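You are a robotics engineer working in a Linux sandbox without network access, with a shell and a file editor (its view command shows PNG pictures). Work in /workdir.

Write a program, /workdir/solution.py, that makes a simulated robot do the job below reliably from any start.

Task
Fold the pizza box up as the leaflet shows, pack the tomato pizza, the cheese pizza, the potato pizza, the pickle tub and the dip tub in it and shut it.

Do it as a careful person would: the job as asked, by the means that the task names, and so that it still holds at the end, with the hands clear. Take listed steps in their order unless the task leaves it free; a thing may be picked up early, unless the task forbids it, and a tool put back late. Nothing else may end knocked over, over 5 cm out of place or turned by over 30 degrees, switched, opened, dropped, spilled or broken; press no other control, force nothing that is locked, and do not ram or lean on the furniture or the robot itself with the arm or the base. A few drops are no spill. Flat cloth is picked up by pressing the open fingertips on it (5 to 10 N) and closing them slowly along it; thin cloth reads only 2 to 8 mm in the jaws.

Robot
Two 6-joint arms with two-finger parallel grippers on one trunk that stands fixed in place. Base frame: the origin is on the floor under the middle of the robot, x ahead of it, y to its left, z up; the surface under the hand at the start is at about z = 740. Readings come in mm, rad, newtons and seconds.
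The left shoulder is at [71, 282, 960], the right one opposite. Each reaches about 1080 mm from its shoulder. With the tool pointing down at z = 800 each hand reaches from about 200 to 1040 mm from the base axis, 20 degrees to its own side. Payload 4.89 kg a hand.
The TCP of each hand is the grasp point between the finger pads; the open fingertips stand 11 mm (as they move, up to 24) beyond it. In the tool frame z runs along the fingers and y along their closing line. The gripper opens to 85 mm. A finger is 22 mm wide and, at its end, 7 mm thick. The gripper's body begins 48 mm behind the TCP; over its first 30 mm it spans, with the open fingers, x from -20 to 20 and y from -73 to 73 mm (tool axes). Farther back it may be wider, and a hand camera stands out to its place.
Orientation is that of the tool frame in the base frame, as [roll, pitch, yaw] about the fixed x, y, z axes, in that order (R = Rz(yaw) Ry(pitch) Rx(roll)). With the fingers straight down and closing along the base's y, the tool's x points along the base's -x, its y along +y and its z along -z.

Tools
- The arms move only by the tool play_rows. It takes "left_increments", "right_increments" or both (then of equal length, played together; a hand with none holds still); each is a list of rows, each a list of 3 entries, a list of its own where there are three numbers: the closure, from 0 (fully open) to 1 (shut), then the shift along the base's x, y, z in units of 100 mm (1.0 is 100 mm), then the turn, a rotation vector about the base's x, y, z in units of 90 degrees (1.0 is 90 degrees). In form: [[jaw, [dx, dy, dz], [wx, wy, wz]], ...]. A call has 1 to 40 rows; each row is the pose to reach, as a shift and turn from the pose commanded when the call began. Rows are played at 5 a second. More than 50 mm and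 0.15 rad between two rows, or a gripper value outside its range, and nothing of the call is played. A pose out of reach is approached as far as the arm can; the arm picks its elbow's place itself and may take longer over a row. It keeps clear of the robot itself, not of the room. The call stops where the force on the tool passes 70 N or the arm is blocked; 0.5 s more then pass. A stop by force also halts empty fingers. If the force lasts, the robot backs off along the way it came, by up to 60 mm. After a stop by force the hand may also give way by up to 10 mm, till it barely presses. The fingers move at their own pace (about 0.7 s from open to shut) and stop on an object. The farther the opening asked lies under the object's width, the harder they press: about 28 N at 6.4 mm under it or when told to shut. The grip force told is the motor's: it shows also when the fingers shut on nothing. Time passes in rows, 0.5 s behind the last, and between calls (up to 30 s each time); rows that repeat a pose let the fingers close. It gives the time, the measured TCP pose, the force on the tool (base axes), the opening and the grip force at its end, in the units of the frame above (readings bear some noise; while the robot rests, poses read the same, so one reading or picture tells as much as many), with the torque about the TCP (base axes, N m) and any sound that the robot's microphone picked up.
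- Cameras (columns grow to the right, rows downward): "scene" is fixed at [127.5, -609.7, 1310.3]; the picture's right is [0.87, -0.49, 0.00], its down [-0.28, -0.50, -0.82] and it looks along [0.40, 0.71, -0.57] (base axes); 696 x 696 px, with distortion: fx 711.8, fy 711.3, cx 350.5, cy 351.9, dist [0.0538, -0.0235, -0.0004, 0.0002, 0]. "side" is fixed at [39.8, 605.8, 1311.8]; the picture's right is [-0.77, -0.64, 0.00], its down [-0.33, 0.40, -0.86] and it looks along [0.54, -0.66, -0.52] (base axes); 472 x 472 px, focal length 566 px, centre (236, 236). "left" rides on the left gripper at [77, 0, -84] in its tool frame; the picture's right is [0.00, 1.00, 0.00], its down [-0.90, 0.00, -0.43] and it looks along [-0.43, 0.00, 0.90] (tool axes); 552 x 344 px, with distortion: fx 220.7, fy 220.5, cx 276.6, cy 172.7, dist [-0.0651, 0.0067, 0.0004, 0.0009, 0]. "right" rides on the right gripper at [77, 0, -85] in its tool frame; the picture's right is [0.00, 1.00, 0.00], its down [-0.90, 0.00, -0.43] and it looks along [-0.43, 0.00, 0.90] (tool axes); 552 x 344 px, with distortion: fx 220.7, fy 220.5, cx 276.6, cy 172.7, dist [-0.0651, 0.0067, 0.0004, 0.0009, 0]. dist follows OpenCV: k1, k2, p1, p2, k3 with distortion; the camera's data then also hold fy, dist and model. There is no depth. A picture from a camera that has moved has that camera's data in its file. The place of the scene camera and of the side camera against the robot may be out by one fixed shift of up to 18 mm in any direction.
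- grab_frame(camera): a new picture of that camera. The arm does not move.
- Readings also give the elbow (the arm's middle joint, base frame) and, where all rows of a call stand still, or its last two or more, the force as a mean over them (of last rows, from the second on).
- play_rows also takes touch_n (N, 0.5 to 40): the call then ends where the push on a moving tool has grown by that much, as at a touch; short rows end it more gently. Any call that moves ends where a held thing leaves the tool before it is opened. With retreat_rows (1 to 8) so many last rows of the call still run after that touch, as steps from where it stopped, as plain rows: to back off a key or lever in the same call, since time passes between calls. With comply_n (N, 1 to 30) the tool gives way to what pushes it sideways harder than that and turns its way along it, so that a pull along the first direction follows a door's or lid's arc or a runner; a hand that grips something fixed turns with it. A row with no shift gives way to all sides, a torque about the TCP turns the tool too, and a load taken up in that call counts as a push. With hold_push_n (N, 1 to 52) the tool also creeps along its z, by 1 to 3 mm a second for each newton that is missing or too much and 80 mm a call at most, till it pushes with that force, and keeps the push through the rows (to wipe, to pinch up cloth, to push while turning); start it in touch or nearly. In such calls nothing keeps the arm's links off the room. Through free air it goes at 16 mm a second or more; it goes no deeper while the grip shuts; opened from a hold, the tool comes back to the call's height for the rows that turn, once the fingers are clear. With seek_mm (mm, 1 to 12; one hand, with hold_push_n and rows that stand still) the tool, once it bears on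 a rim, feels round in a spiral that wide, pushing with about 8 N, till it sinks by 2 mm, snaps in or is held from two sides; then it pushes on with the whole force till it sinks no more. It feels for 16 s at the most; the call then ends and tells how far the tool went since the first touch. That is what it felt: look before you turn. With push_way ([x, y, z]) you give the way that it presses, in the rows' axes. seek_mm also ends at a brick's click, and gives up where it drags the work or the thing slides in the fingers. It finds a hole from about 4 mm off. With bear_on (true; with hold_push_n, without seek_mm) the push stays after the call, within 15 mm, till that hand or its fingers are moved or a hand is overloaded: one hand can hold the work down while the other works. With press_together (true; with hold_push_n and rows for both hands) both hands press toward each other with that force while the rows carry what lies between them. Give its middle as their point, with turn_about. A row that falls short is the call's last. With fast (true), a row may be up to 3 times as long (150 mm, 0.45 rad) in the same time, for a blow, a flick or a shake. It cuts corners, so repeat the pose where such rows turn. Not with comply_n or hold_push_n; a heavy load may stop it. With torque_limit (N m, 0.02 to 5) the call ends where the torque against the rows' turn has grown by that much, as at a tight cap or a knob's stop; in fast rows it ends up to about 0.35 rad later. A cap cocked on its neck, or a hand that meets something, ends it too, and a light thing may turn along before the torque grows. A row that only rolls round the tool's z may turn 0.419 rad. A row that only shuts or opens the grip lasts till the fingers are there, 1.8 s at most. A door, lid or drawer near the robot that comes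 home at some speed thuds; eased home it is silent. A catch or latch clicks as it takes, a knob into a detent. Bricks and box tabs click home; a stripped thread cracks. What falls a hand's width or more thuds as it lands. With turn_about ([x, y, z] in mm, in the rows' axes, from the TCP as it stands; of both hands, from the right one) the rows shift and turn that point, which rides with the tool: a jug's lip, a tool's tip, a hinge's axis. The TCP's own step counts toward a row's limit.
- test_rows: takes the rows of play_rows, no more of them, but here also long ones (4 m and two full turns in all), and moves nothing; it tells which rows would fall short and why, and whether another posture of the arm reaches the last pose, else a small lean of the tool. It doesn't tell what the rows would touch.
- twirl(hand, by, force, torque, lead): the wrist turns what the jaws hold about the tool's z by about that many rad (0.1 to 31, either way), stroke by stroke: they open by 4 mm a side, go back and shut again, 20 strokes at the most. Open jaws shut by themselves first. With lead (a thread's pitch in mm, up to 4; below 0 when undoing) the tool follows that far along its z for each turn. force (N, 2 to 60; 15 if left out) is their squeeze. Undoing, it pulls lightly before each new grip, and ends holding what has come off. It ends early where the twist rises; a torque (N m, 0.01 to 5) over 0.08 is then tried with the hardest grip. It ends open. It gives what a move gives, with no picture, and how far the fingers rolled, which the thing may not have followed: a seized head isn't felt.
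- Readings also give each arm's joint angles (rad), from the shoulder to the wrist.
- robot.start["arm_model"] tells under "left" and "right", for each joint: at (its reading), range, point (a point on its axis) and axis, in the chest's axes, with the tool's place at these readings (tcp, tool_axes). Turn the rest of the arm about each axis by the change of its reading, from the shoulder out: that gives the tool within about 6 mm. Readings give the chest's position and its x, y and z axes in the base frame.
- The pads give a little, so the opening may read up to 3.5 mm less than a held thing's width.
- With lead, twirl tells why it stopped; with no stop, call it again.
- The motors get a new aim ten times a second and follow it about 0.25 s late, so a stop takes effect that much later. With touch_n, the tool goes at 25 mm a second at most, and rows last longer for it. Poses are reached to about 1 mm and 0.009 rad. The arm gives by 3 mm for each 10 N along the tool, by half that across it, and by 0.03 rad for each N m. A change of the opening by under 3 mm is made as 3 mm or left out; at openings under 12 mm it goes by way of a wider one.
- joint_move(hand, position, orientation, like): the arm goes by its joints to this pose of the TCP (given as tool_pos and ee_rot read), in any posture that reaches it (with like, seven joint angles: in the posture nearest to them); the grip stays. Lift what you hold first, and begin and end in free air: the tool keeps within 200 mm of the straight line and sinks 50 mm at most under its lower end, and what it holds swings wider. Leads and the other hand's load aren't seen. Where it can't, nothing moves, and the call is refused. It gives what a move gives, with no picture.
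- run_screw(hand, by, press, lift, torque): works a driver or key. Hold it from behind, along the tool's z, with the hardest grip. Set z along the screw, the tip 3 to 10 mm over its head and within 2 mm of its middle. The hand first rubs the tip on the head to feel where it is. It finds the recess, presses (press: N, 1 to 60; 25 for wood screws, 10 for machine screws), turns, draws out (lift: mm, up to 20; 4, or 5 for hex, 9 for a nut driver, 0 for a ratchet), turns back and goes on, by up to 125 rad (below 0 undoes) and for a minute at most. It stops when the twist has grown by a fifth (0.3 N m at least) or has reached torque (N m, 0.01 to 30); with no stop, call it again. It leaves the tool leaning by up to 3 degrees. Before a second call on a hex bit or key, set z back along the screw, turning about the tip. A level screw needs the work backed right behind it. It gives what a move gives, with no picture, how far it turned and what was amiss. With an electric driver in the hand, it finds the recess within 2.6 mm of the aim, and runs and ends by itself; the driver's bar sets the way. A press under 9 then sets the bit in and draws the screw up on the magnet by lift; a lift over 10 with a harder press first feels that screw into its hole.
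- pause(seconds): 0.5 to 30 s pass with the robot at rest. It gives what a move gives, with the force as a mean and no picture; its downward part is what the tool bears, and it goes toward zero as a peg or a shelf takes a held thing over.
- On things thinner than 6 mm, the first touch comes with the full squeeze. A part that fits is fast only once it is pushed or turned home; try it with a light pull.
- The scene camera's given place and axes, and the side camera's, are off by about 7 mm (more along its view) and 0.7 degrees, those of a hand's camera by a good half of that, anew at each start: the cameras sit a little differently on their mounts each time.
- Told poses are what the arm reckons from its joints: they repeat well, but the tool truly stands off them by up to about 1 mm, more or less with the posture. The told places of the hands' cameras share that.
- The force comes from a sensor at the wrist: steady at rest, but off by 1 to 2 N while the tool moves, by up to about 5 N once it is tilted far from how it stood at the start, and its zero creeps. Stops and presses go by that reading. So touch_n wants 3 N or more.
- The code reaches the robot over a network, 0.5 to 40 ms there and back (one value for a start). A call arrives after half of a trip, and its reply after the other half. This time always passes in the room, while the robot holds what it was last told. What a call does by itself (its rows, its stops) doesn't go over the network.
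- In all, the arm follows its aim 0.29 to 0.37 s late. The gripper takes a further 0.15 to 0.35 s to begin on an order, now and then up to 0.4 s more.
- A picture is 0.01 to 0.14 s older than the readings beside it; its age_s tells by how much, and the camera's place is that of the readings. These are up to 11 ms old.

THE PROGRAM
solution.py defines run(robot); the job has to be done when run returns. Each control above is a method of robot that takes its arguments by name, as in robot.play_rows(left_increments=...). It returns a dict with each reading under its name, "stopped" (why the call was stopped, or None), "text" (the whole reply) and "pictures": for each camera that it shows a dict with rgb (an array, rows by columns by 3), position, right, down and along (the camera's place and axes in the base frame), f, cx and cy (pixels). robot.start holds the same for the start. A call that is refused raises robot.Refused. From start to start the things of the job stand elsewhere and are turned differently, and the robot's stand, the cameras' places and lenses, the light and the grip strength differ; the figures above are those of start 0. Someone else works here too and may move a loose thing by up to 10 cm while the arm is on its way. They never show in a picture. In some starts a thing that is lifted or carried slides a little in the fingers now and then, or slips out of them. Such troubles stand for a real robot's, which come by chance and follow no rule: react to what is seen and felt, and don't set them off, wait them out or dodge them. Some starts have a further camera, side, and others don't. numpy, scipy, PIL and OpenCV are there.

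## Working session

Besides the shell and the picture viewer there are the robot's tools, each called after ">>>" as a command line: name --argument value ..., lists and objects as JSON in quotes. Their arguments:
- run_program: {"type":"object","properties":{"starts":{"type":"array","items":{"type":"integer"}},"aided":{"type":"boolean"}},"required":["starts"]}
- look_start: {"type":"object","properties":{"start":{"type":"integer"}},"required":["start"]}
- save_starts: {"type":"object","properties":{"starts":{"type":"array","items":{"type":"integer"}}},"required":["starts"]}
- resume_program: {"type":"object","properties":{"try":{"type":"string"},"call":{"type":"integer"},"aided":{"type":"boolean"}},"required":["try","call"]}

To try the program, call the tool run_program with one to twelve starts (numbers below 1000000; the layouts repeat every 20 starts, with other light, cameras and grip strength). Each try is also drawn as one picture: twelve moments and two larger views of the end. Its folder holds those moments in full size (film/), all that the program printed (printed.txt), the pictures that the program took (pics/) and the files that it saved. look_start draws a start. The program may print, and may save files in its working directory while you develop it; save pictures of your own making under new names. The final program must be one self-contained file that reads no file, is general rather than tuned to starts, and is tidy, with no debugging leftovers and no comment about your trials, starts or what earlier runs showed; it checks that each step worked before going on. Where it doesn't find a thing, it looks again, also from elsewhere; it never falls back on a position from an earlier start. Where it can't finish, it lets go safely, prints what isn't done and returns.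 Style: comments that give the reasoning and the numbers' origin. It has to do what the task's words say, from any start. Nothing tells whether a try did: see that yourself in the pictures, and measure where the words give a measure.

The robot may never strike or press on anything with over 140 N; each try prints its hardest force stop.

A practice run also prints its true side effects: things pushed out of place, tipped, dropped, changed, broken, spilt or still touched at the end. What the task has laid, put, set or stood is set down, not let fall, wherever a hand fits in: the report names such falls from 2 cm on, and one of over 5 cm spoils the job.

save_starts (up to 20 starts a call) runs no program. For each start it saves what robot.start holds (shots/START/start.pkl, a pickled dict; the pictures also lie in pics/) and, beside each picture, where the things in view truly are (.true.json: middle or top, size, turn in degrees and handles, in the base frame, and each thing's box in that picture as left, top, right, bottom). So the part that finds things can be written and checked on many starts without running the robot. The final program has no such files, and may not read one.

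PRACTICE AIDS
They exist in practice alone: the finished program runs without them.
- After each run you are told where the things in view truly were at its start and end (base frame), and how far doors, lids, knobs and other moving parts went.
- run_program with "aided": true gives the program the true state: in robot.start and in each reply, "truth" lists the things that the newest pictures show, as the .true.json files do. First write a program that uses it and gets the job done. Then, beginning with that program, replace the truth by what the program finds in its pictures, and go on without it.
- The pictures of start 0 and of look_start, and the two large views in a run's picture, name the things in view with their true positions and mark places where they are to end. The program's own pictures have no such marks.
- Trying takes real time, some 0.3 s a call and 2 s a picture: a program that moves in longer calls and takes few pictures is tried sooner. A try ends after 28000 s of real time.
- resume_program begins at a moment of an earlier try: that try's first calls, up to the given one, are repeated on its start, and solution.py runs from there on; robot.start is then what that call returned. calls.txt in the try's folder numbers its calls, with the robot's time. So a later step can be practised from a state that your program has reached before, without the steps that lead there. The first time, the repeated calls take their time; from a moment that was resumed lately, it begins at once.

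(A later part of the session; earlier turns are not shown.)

```bash
cd /workdir; ls; ls src dev dev/keep; wc -l src/*.py
```

```text
__pycache__
build.sh
dev
drop.sh
exp.sh
fresh.sh
lg.sh
pics
resume.sh
runs
shots
sl.sh
solution.py
src
start0
dev:
ana.py
drops.txt
e1.py
e2.py
e3.py
e4.py
e5.py
e_grip.py
e_grip2.py
e_grip3.py
e_tilt.py
ed.py
keep
layout.py
lib0.py
lib1.py
r_fresh.py
r_items.py
r_resume.py
r_tray.py
steps1.py
steps2.py
steps3.py
steps4.py
stub.py
stub_patch.py
t_cal.py
t_cal2.py
t_dip.py
t_dip2.py
t_fall.py
t_find.py
t_hover.py
t_in2.py
t_inbox.py
t_items.py
t_items2.py
t_lit.py
t_mix.py
t_name.py
t_route.py
vis.py
x_drop.py
x_tmp.py
x_tuck.py

dev/keep:
aided_038.py
f_tray_052.py
f_tray_053.py
src_066
src_071
src_072
src_074

src:
a_base.py
b_vision.py
c_food.py
d_arms.py
e_job.py
f_tray.py
g_lid.py
h_pack.py
i_close.py
j_run.py
z_debug.py
  154 src/a_base.py
  220 src/b_vision.py
  140 src/c_food.py
   87 src/d_arms.py
  193 src/e_job.py
  299 src/f_tray.py
  223 src/g_lid.py
  370 src/h_pack.py
  105 src/i_close.py
   23 src/j_run.py
  100 src/z_debug.py
 1914 total
```

```bash
cd /workdir; cat src/h_pack.py
```

```text
# ------------------------------------------------------------------ packing

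# name: kind, place in the box, and the side of the hand's camera (the jaws close across that way).
# In this order and layout, 3 mm or more stay between things, fingers, walls and the lid's wings.
# The food comes from the far side, so with the near side filled first none passes over another.
FOOD = {
    "tomato pizza": ("pizza", (43, 3), X),
    "cheese pizza": ("pizza", (0, 48), -Y),
    "potato pizza": ("pizza", (-43, 3), X),
    "pickle tub": ("pickle tub", (33, -51), -Y),
    "dip tub": ("dip tub", (-34, -51), -Y),
}
# What a Disc can tell apart; of the two pale pizzas, the paler is the potato one.
LOOKS = {"tomato pizza": ["tomato pizza"], "pale pizza": ["cheese pizza", "potato pizza"],
         "pickle tub": ["pickle tub"], "dip tub": ["dip tub"]}
# kind: width, the fingertips' height on it, and the opening that grips it.  A pizza weighs 1 N and
# gives like a sponge: 9 mm under its width it is held with 1.5 to 3 N, and stays under the 7 N that
# dent it even while the jaws overshoot by their 4.5 mm.
GRIPS = {"pizza": (58.0, 5.0, 49.3), "pickle tub": (44.0, 8.0, 41.0), "dip tub": (44.0, 8.0, 41.0)}
# The food lies between the blank and the leaflet.  x, and the y of the left and the right hand.
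LOOKOUTS = ((670, 200, -160), (670, 30, -340), (520, 230, -130), (520, 30, -340), (380, 200, -200))

# Yaws of the gripper, best first: at 180 its camera is on the robot's side and it is clear of the leaflet.
YAWS = [180 + way * angle for angle in range(0, 106, 15) for way in (1, -1)]
BENCH = (0, -175)  # the blank's front end lay there, so the table is free


def clearance(pose, points, load=None):
    """The least distance from the points to the upright gripper, or to the room above its parts.

    load is the width and grip height of what it holds.
    """
    position, R, opening = pose
    x, y, z = ((points - position) @ R).T
    height = reach(opening) - z
    # From and to along tool x, half width, and height over the fingertips: fingers, their links,
    # knuckles, body and camera.
    parts = [(-11, 11, opening / 2 + 13, 0), (-20, 20, opening / 2 + 22, 37), (-20, 20, 73, 48),
             (-57, 38, 45, 85), (38, 112, 20, 96)]
    if load:
        parts.append((-load[0] / 2, load[0] / 2, load[0] / 2, -load[1]))
    gaps = [np.maximum([np.maximum(x0 - x, x - x1), np.abs(y) - half, low - height], 0)
            for x0, x1, half, low in parts]
    return np.linalg.norm(gaps, axis=1).min()


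class Packing(Lid):
    def obstacles(self, but):
        """Points on the rims of the box's panels and of all food but that."""
        points = [self.box.world((RIMS[name][1] + Z * CARD / 2) @ R.T + t)
                  for name, (R, t) in panel_frames(self.folds).items() if name != "base"]
        points += [place * [1, 1, 0] + Z * (TABLE + 23) + RAYS * GRIPS[FOOD[name][0]][0] / 2
                   for name, place in self.food.items() if name != but]
        return np.concatenate(points)

    def in_box(self, place):
        return np.all(np.abs(self.box.local(place)[..., :2]) < SIDE_HINGE, -1)

    def floor(self, place):
        return CARD * self.in_box(place)

    def park(self, hand):
        """High up at the hand's own side, out of the other's way."""
        spot = np.array([500, side_of(hand) * 420, TABLE + 290])
        if np.linalg.norm(self.arms.aim[hand][0] - spot) > 10:
            self.arms.go(hand, self.raised(hand, 230), (spot, DOWN, 85.0))

    def search_food(self):
        """Look over the table from more and more places till all that is not packed has been seen."""
        views, seen = [], []
        for x, *sides in LOOKOUTS:
            self.arms.move({hand: [self.raised(hand, 250), (np.array([x, y, TABLE + 290]), DOWN, 85.0)]
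                            for hand, y in zip(HANDS, sides)})
            for view in map(self.view, HANDS):
                views.append(view)
                seen += [disc for kind in KINDS for disc in find_food(view, kind, (x + 50, 0), 500)]
            self.food = {**{name: self.food[name] for name in self.packed}, **self.name_food(views, seen)}
            if len(self.food) == len(FOOD):
                return

    def name_food(self, views, seen):
        """The places of the things that are not packed yet.

        Only what two views put in the same place, at the height of its kind, counts: that rules
        out the drawings on the leaflet.
        """
        found = {}
        for look, names in LOOKS.items():
            names = [name for name in names if name not in self.packed]
            taken, groups = [self.food[name] for name in self.packed], []
            for disc in seen:
                if disc.name == look and all(apart(disc.centre, place) > 15 for place in taken):
                    again = [Disc(view, disc.kind, disc.centre) for view in views]
                    group = [twin for twin in again if twin.name == look and apart(twin.centre, disc.centre) < 9]
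                    if len(group) > 1:
                        groups.append(group)
                        taken.append(disc.centre)
            groups = sorted(groups, key=len, reverse=True)[:len(names)]
            pallors = [np.median([disc.pallor for disc in group]) for group in groups]
            # Seen alone, a pale pizza is the potato one if its pallor is over 0.07.
            if pallors and pallors[0] > (pallors[1] if len(pallors) > 1 else 0.07):
                names.reverse()
            found.update({name: np.median([disc.centre for disc in group], 0) for name, group in zip(names, groups)})
        return found

    def spot(self, view, name):
        """Find the thing close to where it was; someone may have moved it by up to 100 mm."""
        place = self.food[name]
        discs = [disc for disc in find_food(view, FOOD[name][0], place, 125, TABLE + self.floor(place))
                 if all(apart(disc.centre, self.food[another]) > 15 for another in self.food if another != name)]
        return min(discs, key=lambda disc: apart(disc.centre, place), default=None)

    def grasp_frame(self, name, opening, height, yaws=YAWS):
        """A frame under the thing whose x is the camera's side, at the first yaw that leaves room."""
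        points = self.obstacles(name)
        frames = [Box(*self.food[name][:2], yaw, mirror=False) for yaw in yaws]
        room = [min(6.0, clearance(frame.pose((0, 0, height), opening=opening), points)) for frame in frames]
        if max(room) < 1:
            raise Trouble(f"there is no room for the fingers round the {name}")
        return frames[np.argmax(room)]

    def approach(self, hand, name, opening, height):
        """Come down over the thing in two stages, and start anew whenever it is seen elsewhere."""
        level = 230
        for _ in range(8):
            frame = self.grasp_frame(name, opening, height)
            if level == 230:
                self.arms.go(hand, self.raised(hand, level), frame.pose((0, 0, level), opening=opening))
                level = 110
            self.arms.go(hand, frame.pose((0, 0, level), opening=opening))
            disc = self.spot(self.view(hand), name)
            if disc is None:
                raise Trouble(f"the {name} is no longer there")
            shift, self.food[name] = apart(disc.centre, self.food[name]), disc.centre
            if shift > (12 if level == 110 else 4):
                level = 230
            elif level == 110:
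                level = 45
            else:
                return frame.at([*disc.centre[:2], frame.place[2]])
        raise Trouble(f"the {name} does not stay put")

    def squeeze(self, hand, name):
        self.arms.go(hand, (None, None, GRIPS[FOOD[name][0]][2]))  # in one row: small steps overshoot
        self.arms.pause(2)  # on soft food the jaws hunt for that long

    def grip(self, hand, name, frame, opening, height):
        """Grip the thing and try the grip on a lift of 12 mm, from where a fall does no harm."""
        arms, (width, _, grip) = self.arms, GRIPS[FOOD[name][0]]

        def pose(z, asked):
            return frame.pose((0, 0, height + z), opening=width, asked=asked)

        arms.go(hand, pose(27, opening))
        if arms.go(hand, pose(0, opening), step=4, touch_n=4):
            raise Trouble(f"a finger met something beside the {name}")
        self.squeeze(hand, name)
        arms.go(hand, pose(12, grip), step=6)
        if self.holds(hand, 1.0):
            self.load = hand, name, frame
            return True
        if self.holds(hand):
            arms.go(hand, pose(0, grip), step=6)
        arms.go(hand, (None, None, opening))
        return False

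    def pick(self, hand, name):
        width, height, _ = GRIPS[FOOD[name][0]]
        place = self.food[name]
        opening, height = width + (8 if self.in_box(place) else 14), height + self.floor(place)
        for _ in range(3):
            if self.grip(hand, name, self.approach(hand, name, opening, height), opening, height):
                return
        raise Trouble(f"the {name} could not be gripped")

    def holds(self, hand, least=0.6):
        """The grip force reads 0.1 N in empty jaws and scatters by 0.4 N, so a doubtful one is read again."""
        forces = [self.arms.reply[hand + "_grip_force"]]
        while len(forces) < 4 and abs(np.mean(forces) - least) < 0.9 / len(forces):
            self.arms.pause(0.5)
            forces.append(self.arms.reply[hand + "_grip_force"])
        return np.mean(forces) > least

    def move_load(self, *path, **options):
        """Move the food.  Soft food can end a call as lost while still held; the grip force tells."""
        hand, name, _ = self.load
        for pose in path:
            for _ in range(3):
                ended = self.arms.go(hand, pose, **options)
                if not self.holds(hand):
                    self.load, self.fell[name] = None, self.arms.tip(hand)
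                    raise Trouble(f"the {name} slipped out")
                if ended != "lost":
                    break

    def load_pose(self, frame, spot, z, camera=X):
        width, _, grip = GRIPS[FOOD[self.load[1]][0]]
        return frame.pose((*spot, z), camera=camera, opening=width, asked=grip)

    def route(self, slot, camera):
        """The lowest clear way to above the slot, so that no fall is deep.

        It crosses the side wall squarely, in line with the slot; if need be it first goes round the lid.
        """
        hand, name, frame = self.load
        x, y, _ = self.box.local(frame.origin)
        side = 145 * (FAR if y > FLAP_EDGE or x < SIDE_HINGE else NEAR)  # on the near side the table may end
        beside = (side, slot[1])
        ways = [[]] if self.in_box(frame.origin) else [[beside], [(side, min(y, 340)), beside]]
        points, load = self.obstacles(name), GRIPS[FOOD[name][0]][:2]
        for level in range(72, 240, 8):
            for way in ways:
                path = [self.load_pose(frame, (0, 0), level), *[self.load_pose(self.box, p, level) for p in way],
                        self.load_pose(self.box, slot, level, camera)]
                poses = [pose for pose in self.arms.rows({hand: path}, 15, 10)[hand] if pose[0][2] > path[0][0][2] - 1]
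                if all(clearance(pose, points, load) > 10 for pose in poses):
                    return path
        raise Trouble(f"no way for the {name} is clear")

    def carry(self, slot, camera):
        hand = self.load[0]
        self.move_load(*self.route(slot, camera), step=28)
        # From so close, the card's cut edges blur the outline; it only tells a shift of 5 mm or more.
        count, share = Fit([self.view(hand)], self.box, self.folds, loose=(0.01,) * 3, radii=(9,)).support()
        if count < 35 or share < 0.6:
            self.move_load(self.load_pose(self.box, slot, 200, camera), step=28)
            self.see([self.view(hand)])

    def set_down(self, frame, spot, camera):
        hand, name, _ = self.load
        width, height, _ = GRIPS[FOOD[name][0]]
        place = frame.world((*spot, 0))
        height += self.floor(place)
        high = self.tip(hand)[2]
        self.move_load(*[self.load_pose(frame, spot, z, camera) for z in ((high, 72) if high > 76 else ())], step=28)
        self.move_load(self.load_pose(frame, spot, height, camera), step=5, touch_n=4)
        if self.tip(hand)[2] > height + 14:  # higher than it can have slid down in the jaws
            raise Trouble(f"the {name} met something on its way down")
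        self.arms.go(hand, (None, None, width + 7))
        self.load, self.food[name] = None, place
        self.arms.go(hand, (self.arms.aim[hand][0] + 22 * Z,),
                     frame.pose((*spot, 110), camera=camera, opening=width + 7), step=22)

    def let_go(self):
        """Food that is still in the jaws is first put back where it was taken from."""
        try:
            if self.load:
                hand, _, frame = self.load
                self.arms.sync(hand)
                self.move_load(self.raised(hand, 210), self.load_pose(frame, (0, 0), 210), step=28)
                self.set_down(frame, (0, 0), X)
        except Trouble as trouble:
            print(f"While putting food back: {trouble}.")
        if self.load:
            self.arms.go(self.load[0], (None, None, 75.0))
            self.load = None
        super().let_go()

    def look_fallen(self, hand, name):
        """Look from five sides at where the thing was lost; returns its tilt, heading and middle."""
        kind, (x, y, _), views = FOOD[name][0], self.box.local(self.fell[name]), []
        for shift, camera in ((55, Y), (-55, Y), (0, X), (-55, -Y), (55, -Y)):
            spot = (np.clip(x, -90, 90) + shift, y, 210)  # clear of lid and leaflet
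            self.arms.go(hand, self.raised(hand, 210), self.box.pose(spot, camera=camera, opening=85.0))
            views.append(self.view(hand))
        score, tilt, heading, middle = find_fallen(views, kind, self.fell[name], self.floor, self.food.values())
        if score < 0.45:
            raise Trouble(f"the {name} was not found")
        if abs(cosd(tilt)) > 0.9:  # it lies flat; its face tells better than its outline which way up
            top = [*middle[:2], TABLE + self.floor(middle) + KINDS[kind][1]]
            tilt = 0 if sum(Disc(view, kind, top).name is not None for view in views) > 1 else 180
        return tilt, heading, middle

    def hand_over(self):
        """Turn the load over by passing it, top first, to the other hand; both lean by 70 degrees.

        It then sits in those jaws tilted by the remaining 40 degrees, toward the camera.
        """
        arms, (giver, name, bench) = self.arms, self.load
        taker, (width, _, grip) = other(giver), GRIPS[FOOD[name][0]]
        frame = Box(560, 0, 180, mirror=False)

        def pose(hand, lean, back, asked):
            along = np.array([0, side_of(hand) * sind(lean), -cosd(lean)])
            camera = X if hand == giver else -side_of(hand) * Y
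            return frame.pose(300 * Z + (5 - back) * along, along, camera, width, asked)

        self.move_load(self.raised(giver, 230), pose(giver, 0, 0, grip), pose(giver, 70, 0, grip), step=28)
        arms.go(taker, self.raised(taker, 330), pose(taker, 70, 200, width + 20), pose(taker, 70, 45, width + 20))
        arms.go(taker, pose(taker, 70, 0, width + 20), step=8)
        self.squeeze(taker, name)
        if not self.holds(taker, 1.0):
            arms.go(taker, (None, None, width + 20), SAME, pose(taker, 70, 200, width + 20))
            raise Trouble(f"the {name} could not be handed over")
        arms.go(giver, (None, None, width + 20))
        self.load = taker, name, bench
        arms.go(giver, pose(giver, 70, 45, width + 20), pose(giver, 70, 200, width + 20), step=20)
        self.park(giver)
        self.move_load(pose(taker, 0, 0, grip), step=28)

    def set_right(self, name):
        """A thing that fell on a wall's edge lies tipped.  Lay it flat before the box."""
        hand, (width, _, grip) = nearer_hand(self.fell[name]), GRIPS[FOOD[name][0]]
        self.park(other(hand))
        tilt, heading, self.food[name] = self.look_fallen(hand, name)
        if tilt == 0:
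            return
        # The jaws take it across its level diameter, so that leaning the hand rights it.
        yaws = YAWS if tilt == 180 else [180 + (heading + 90) % 180 - 90]
        height = self.food[name][2] - TABLE - 5
        frame = self.grasp_frame(name, width + 12, height, yaws)
        self.arms.go(hand, *[frame.pose((0, 0, z), opening=width + 12) for z in (210, 80)])
        held = self.grip(hand, name, frame, width + 12, height)
        del self.food[name]
        if not held:
            raise Trouble(f"the {name} could not be gripped")
        bench = self.box.at([*self.box.world((*BENCH, 0))[:2], self.box.place[2]])
        self.load = hand, name, bench
        self.move_load(self.raised(hand, 110), step=28)
        # At a lean of 35 degrees the camera is still 30 mm over the table.  What is left of the
        # tilt is under the 58 degrees from which a tub would fall back on its side.
        lean = 35 * np.sign(sind(2 * tilt) * cosd(heading - frame.place[2]))
        if tilt == 180:
            self.hand_over()
            hand, lean = self.load[0], 35
        along = np.array([sind(lean), 0, -cosd(lean)])
        self.move_load(self.load_pose(bench, (0, 0), max(self.tip(hand)[2], 110)),
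                       bench.pose((0, 0, 45), along, X, width, grip), step=28)
        self.move_load(bench.pose((0, 0, 9), along, X, width, grip), step=4, touch_n=4)
        self.arms.go(hand, (None, None, width + 20))
        self.load, self.fell[name] = None, bench.origin
        self.arms.go(hand, self.raised(hand, 70), bench.pose((0, 0, 200), opening=85.0), step=25)

    def pack_one(self, name):
        _, slot, camera = FOOD[name]

        def placed():
            return name in self.food and apart(self.box.local(self.food[name]), np.array(slot)) < 6

        def act(attempt):
            if attempt:
                self.look_lid(self.front)
            if attempt or name not in self.food:
                self.search_food()
            if name not in self.food:
                if name not in self.fell:
                    raise Trouble(f"the {name} was not found")
                self.set_right(name)
            if name in self.food and not placed():
                hand = nearer_hand(self.food[name])
                self.park(other(hand))
                self.pick(hand, name)
                self.carry(slot, camera)
                self.set_down(self.box, slot, camera)
                disc = self.spot(self.view(hand), name)
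                if disc is None:
                    self.fell[name] = self.food[name]
                    raise Trouble(f"the {name} is not seen in its place")
                self.food[name] = disc.centre
            if placed():
                self.packed.append(name)

        self.until(f"pack the {name}", lambda: name in self.packed, act, tries=6)

    def pack(self):
        self.release()
        self.look_lid(self.front)
        for name in FOOD:
            self.pack_one(name)
```

```bash
cd /workdir; cat src/c_food.py
```

```text
# ------------------------------------------------------------------ seeing the food

# All five are round.  kind: the rim's radius and height, the mix of log red, green and blue that is
# high on it (crust is golden, the pickle lid green, the dip lid white), and its least step there.
KINDS = {
    "pizza": (28.5, 17.5, (0.3, 0.7, -1), 0.15),
    "pickle tub": (22.0, 21.0, (-1, 2, -1), 0.4),
    "dip tub": (22.0, 21.0, (0, 0, 1), 0.05),
}
FOOT = {"pizza": 25.0, "pickle tub": 18.0, "dip tub": 18.0}  # the radius it stands on
RAYS = np.array([(cosd(a), sind(a), 0) for a in range(0, 360, 10)])


class Disc:
    """The round top of a thing of this kind, fitted near `centre` and named by its colours."""

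    def __init__(self, view, kind, centre):
        self.view, self.kind, self.name, self.pallor = view, kind, None, 0.0
        # White on light grey is faint, so the dark ring printed on the dip's lid is tried first.
        for printed in (True, False) if kind == "dip tub" else (False,):
            self.centre = np.array(centre, float)
            if all(self.fit_circle(span, printed) > need for span, need in ((9, 0.35), (6, 0.45), (4, 0.6))):
                self.name = self.judge(printed)
                break

    def rings(self, radii):
        """Log colours on circles round the centre, as rays by radii, and which rays are in sight."""
        pixels = self.view.project(self.centre + RAYS[:, None] * np.reshape(radii, (-1, 1)))
        rgb = self.view.colour(pixels)
        return np.log(rgb + 6), np.all(rgb.max(-1) > 0.7 * self.view.black, 1)

    def fit_circle(self, span, printed):
        """Move the centre to fit the rim, or the printed ring; returns the share of rays that agree."""
        radius, _, mix, least = KINDS[self.kind]
        radius -= 2.6 * printed
        radii = radius + np.arange(-span - 3, span + 3.1, 0.5)
        colours, use = self.rings(radii)
        level = np.float32(colours @ mix)
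        filled = cv2.morphologyEx(level, cv2.MORPH_CLOSE, np.ones((1, 9)))  # without thin dark lines
        if printed:
            strength = (filled - level)[:, 6:-6]
        else:
            filled = np.lib.stride_tricks.sliding_window_view(filled, 5, axis=1).mean(-1)
            strength = filled[:, :-8] - filled[:, 8:]
            # Toward the camera the thing's side is seen, and the top's rim is no outline.
            use &= RAYS @ unit((self.view.camera()[0] - self.centre) * [1, 1, 0]) < 0.55
        if use.sum() < 12:
            return 0.0
        found, strength = radii[6:-6][strength[use].argmax(1)], strength[use].max(1)

        def misses(v):
            return found - radius - v[2] - RAYS[use, :2] @ v[:2]

        v = least_squares(lambda v: np.r_[misses(v), v[2]], np.zeros(3), loss="cauchy", f_scale=span / 4).x
        self.centre[:2] += v[:2]
        agree = (np.abs(misses(v)) < (1.1 if printed else 1.8)) & (strength > least)
        return np.mean(agree) if abs(v[2]) < 0.6 * span else 0.0

    def judge(self, printed):
        """The thing's name, or None: other food and the leaflet's drawings are roundish too."""
        radius = KINDS[self.kind][0]
        middle, rim = (np.median(self.rings(radius * np.array(shares))[0], (0, 1))
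                       for shares in (np.linspace(0.1, 0.64, 10), (0.86, 0.92)))
        red, yellow = -np.diff(middle)
        crust_red, crust_yellow = -np.diff(rim)
        if self.kind == "pickle tub":
            return self.kind if red < -0.15 and yellow > 0.3 else None
        if self.kind == "dip tub":
            around = self.rings(radius + np.array([6, 10, 14]))[0][..., 2]
            stands_out = printed or middle[2] > np.percentile(around, 85) + 0.05
            return self.kind if stands_out and abs(yellow - self.view.cast) < 0.15 else None
        # Against the crust, tomato is 0.3 to 0.5 redder; the other two are 0.1 to 0.25 less red.
        # Cheese is about as yellow as the crust, potato 0.2 paler.
        if crust_yellow - self.view.cast < 0.3 or -0.05 < red - crust_red < 0.18:
            return None
        self.pallor = crust_yellow - yellow
        return "tomato pizza" if red > crust_red else "pale pizza"


def find_food(view, kind, around, span, floor=TABLE):
    """The things of this kind that stand on `floor` within `span` of `around`, in x and in y."""
    radius, height, mix, least = KINDS[kind]
    cell = 2.0
    steps = np.arange(-span - 50, span + 50.1, cell)
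    grid = np.stack(np.meshgrid(around[0] + steps, around[1] + steps, [floor + height], indexing="ij"), -1)[:, :, 0]
    rgb = view.colour(view.project(grid))
    in_sight = np.float32(rgb.max(-1) > 0.8 * view.black)
    level = np.float32(np.log(rgb + 6) @ mix) * in_sight
    u, v = np.meshgrid(*[np.arange(-24, 25) * cell] * 2)
    offset, sector = np.hypot(u, v), np.degrees(np.arctan2(u, v)) % 360 // 60
    ring = (offset > radius + 4) & (offset < radius + 14)
    means = []
    for mask in [offset < radius - 2] + [ring & (sector == k) for k in range(6)]:
        total, share = (cv2.filter2D(image, -1, np.float32(mask / mask.sum())) for image in (level, in_sight))
        means.append(np.where(share > 0.5, total / np.maximum(share, 0.5), -np.inf))
    # A disc stands out from five sixths of its surroundings; an edge or a corner does not.
    rest = np.sort(means[1:], 0)
    score = np.where(np.isfinite(rest[-3]), means[0] - np.maximum(rest[-2], -9), 0).astype(np.float32)
    peaks = np.argwhere((score == cv2.dilate(score, np.ones((21, 21)))) & (score > 0.6 * least))
    peaks = sorted(map(tuple, peaks), key=lambda peak: -score[peak])[:120]
    # In the hand's shadow the contrast may give no peak, so the expected place is tried as well.
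    discs = [Disc(view, kind, seed) for seed in [(*around[:2], floor + height), *(grid[peak] for peak in peaks)]]
    return [disc for disc in discs if disc.name and np.abs(disc.centre[:2] - around[:2]).max() < span]


def find_fallen(views, kind, around, floor_at, others):
    """Score (1 at best), tilt, heading and middle of a thing that fell near `around`, however it lies.

    Its outline is that of two rims, and the lower of them touches the floor.  The pose that counts
    is the one with the most of the thing's colour just inside that outline and the least outside.
    """
    radius, _, mix, least = KINDS[kind]
    rims = np.r_[RAYS[::3] * FOOT[kind] - 10 * Z, RAYS[::3] * radius + 10 * Z]
    ways = RAYS[::3, :2]
    smooth = [cv2.GaussianBlur(view.rgb, (0, 0), 1.0) for view in views]
    levels = [np.float32(np.where(rgb.max(-1) > 0.7 * view.black, np.log(rgb + 6) @ mix, np.nan))
              for view, rgb in zip(views, smooth)]

    def best_place(tilt, heading, centre, span, probe):
        shape = rims @ (turn(Z, heading) @ turn(Y, tilt)).T
        steps = np.arange(-span, span + 1e-6, 1.5 * probe)
        places = np.stack(np.meshgrid(centre[0] + steps, centre[1] + steps, [0.0]), -1).reshape(-1, 3)
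        places[:, 2] = TABLE + floor_at(places) - shape[:, 2].min()
        score = -9.0 * sum(np.linalg.norm(places[:, :2] - place[:2], axis=1) < 30 for place in others)
        for view, level in zip(views, levels):
            pixels = view.project(places[:, None] + shape)
            outline = np.take_along_axis(pixels, np.argmax(pixels @ ways.T, 1)[..., None], 1)
            inside, outside = (cv2.remap(level, np.float32(outline + side * probe * ways), None,
                                         cv2.INTER_LINEAR, borderValue=np.nan) for side in (-1, 1))
            score = score + np.nansum(np.clip((inside - outside) / (2 * least), -1, 1), 1) / len(ways) / len(views)
        return score.max(), tilt, heading, places[score.argmax()]

    poses = [best_place(tilt, heading, around, 130, 4)
             for tilt in (0, 50, 78, 130, 180) for heading in range(0, 360, 30 if tilt % 180 else 360)]
    for keep, spread, probe in ((12, 12, 2.5), (6, 6, 1.8), (2, 3, 1.2)):
        poses = [max((best_place(tilt + spread * a, heading + spread * b, place, 3 * probe, probe)
                      for a in (-1, 0, 1) for b in (-1, 0, 1)), key=lambda pose: pose[0])
                 for _, tilt, heading, place in sorted(poses, key=lambda pose: -pose[0])[:keep]]
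    return max(poses, key=lambda pose: pose[0])
```

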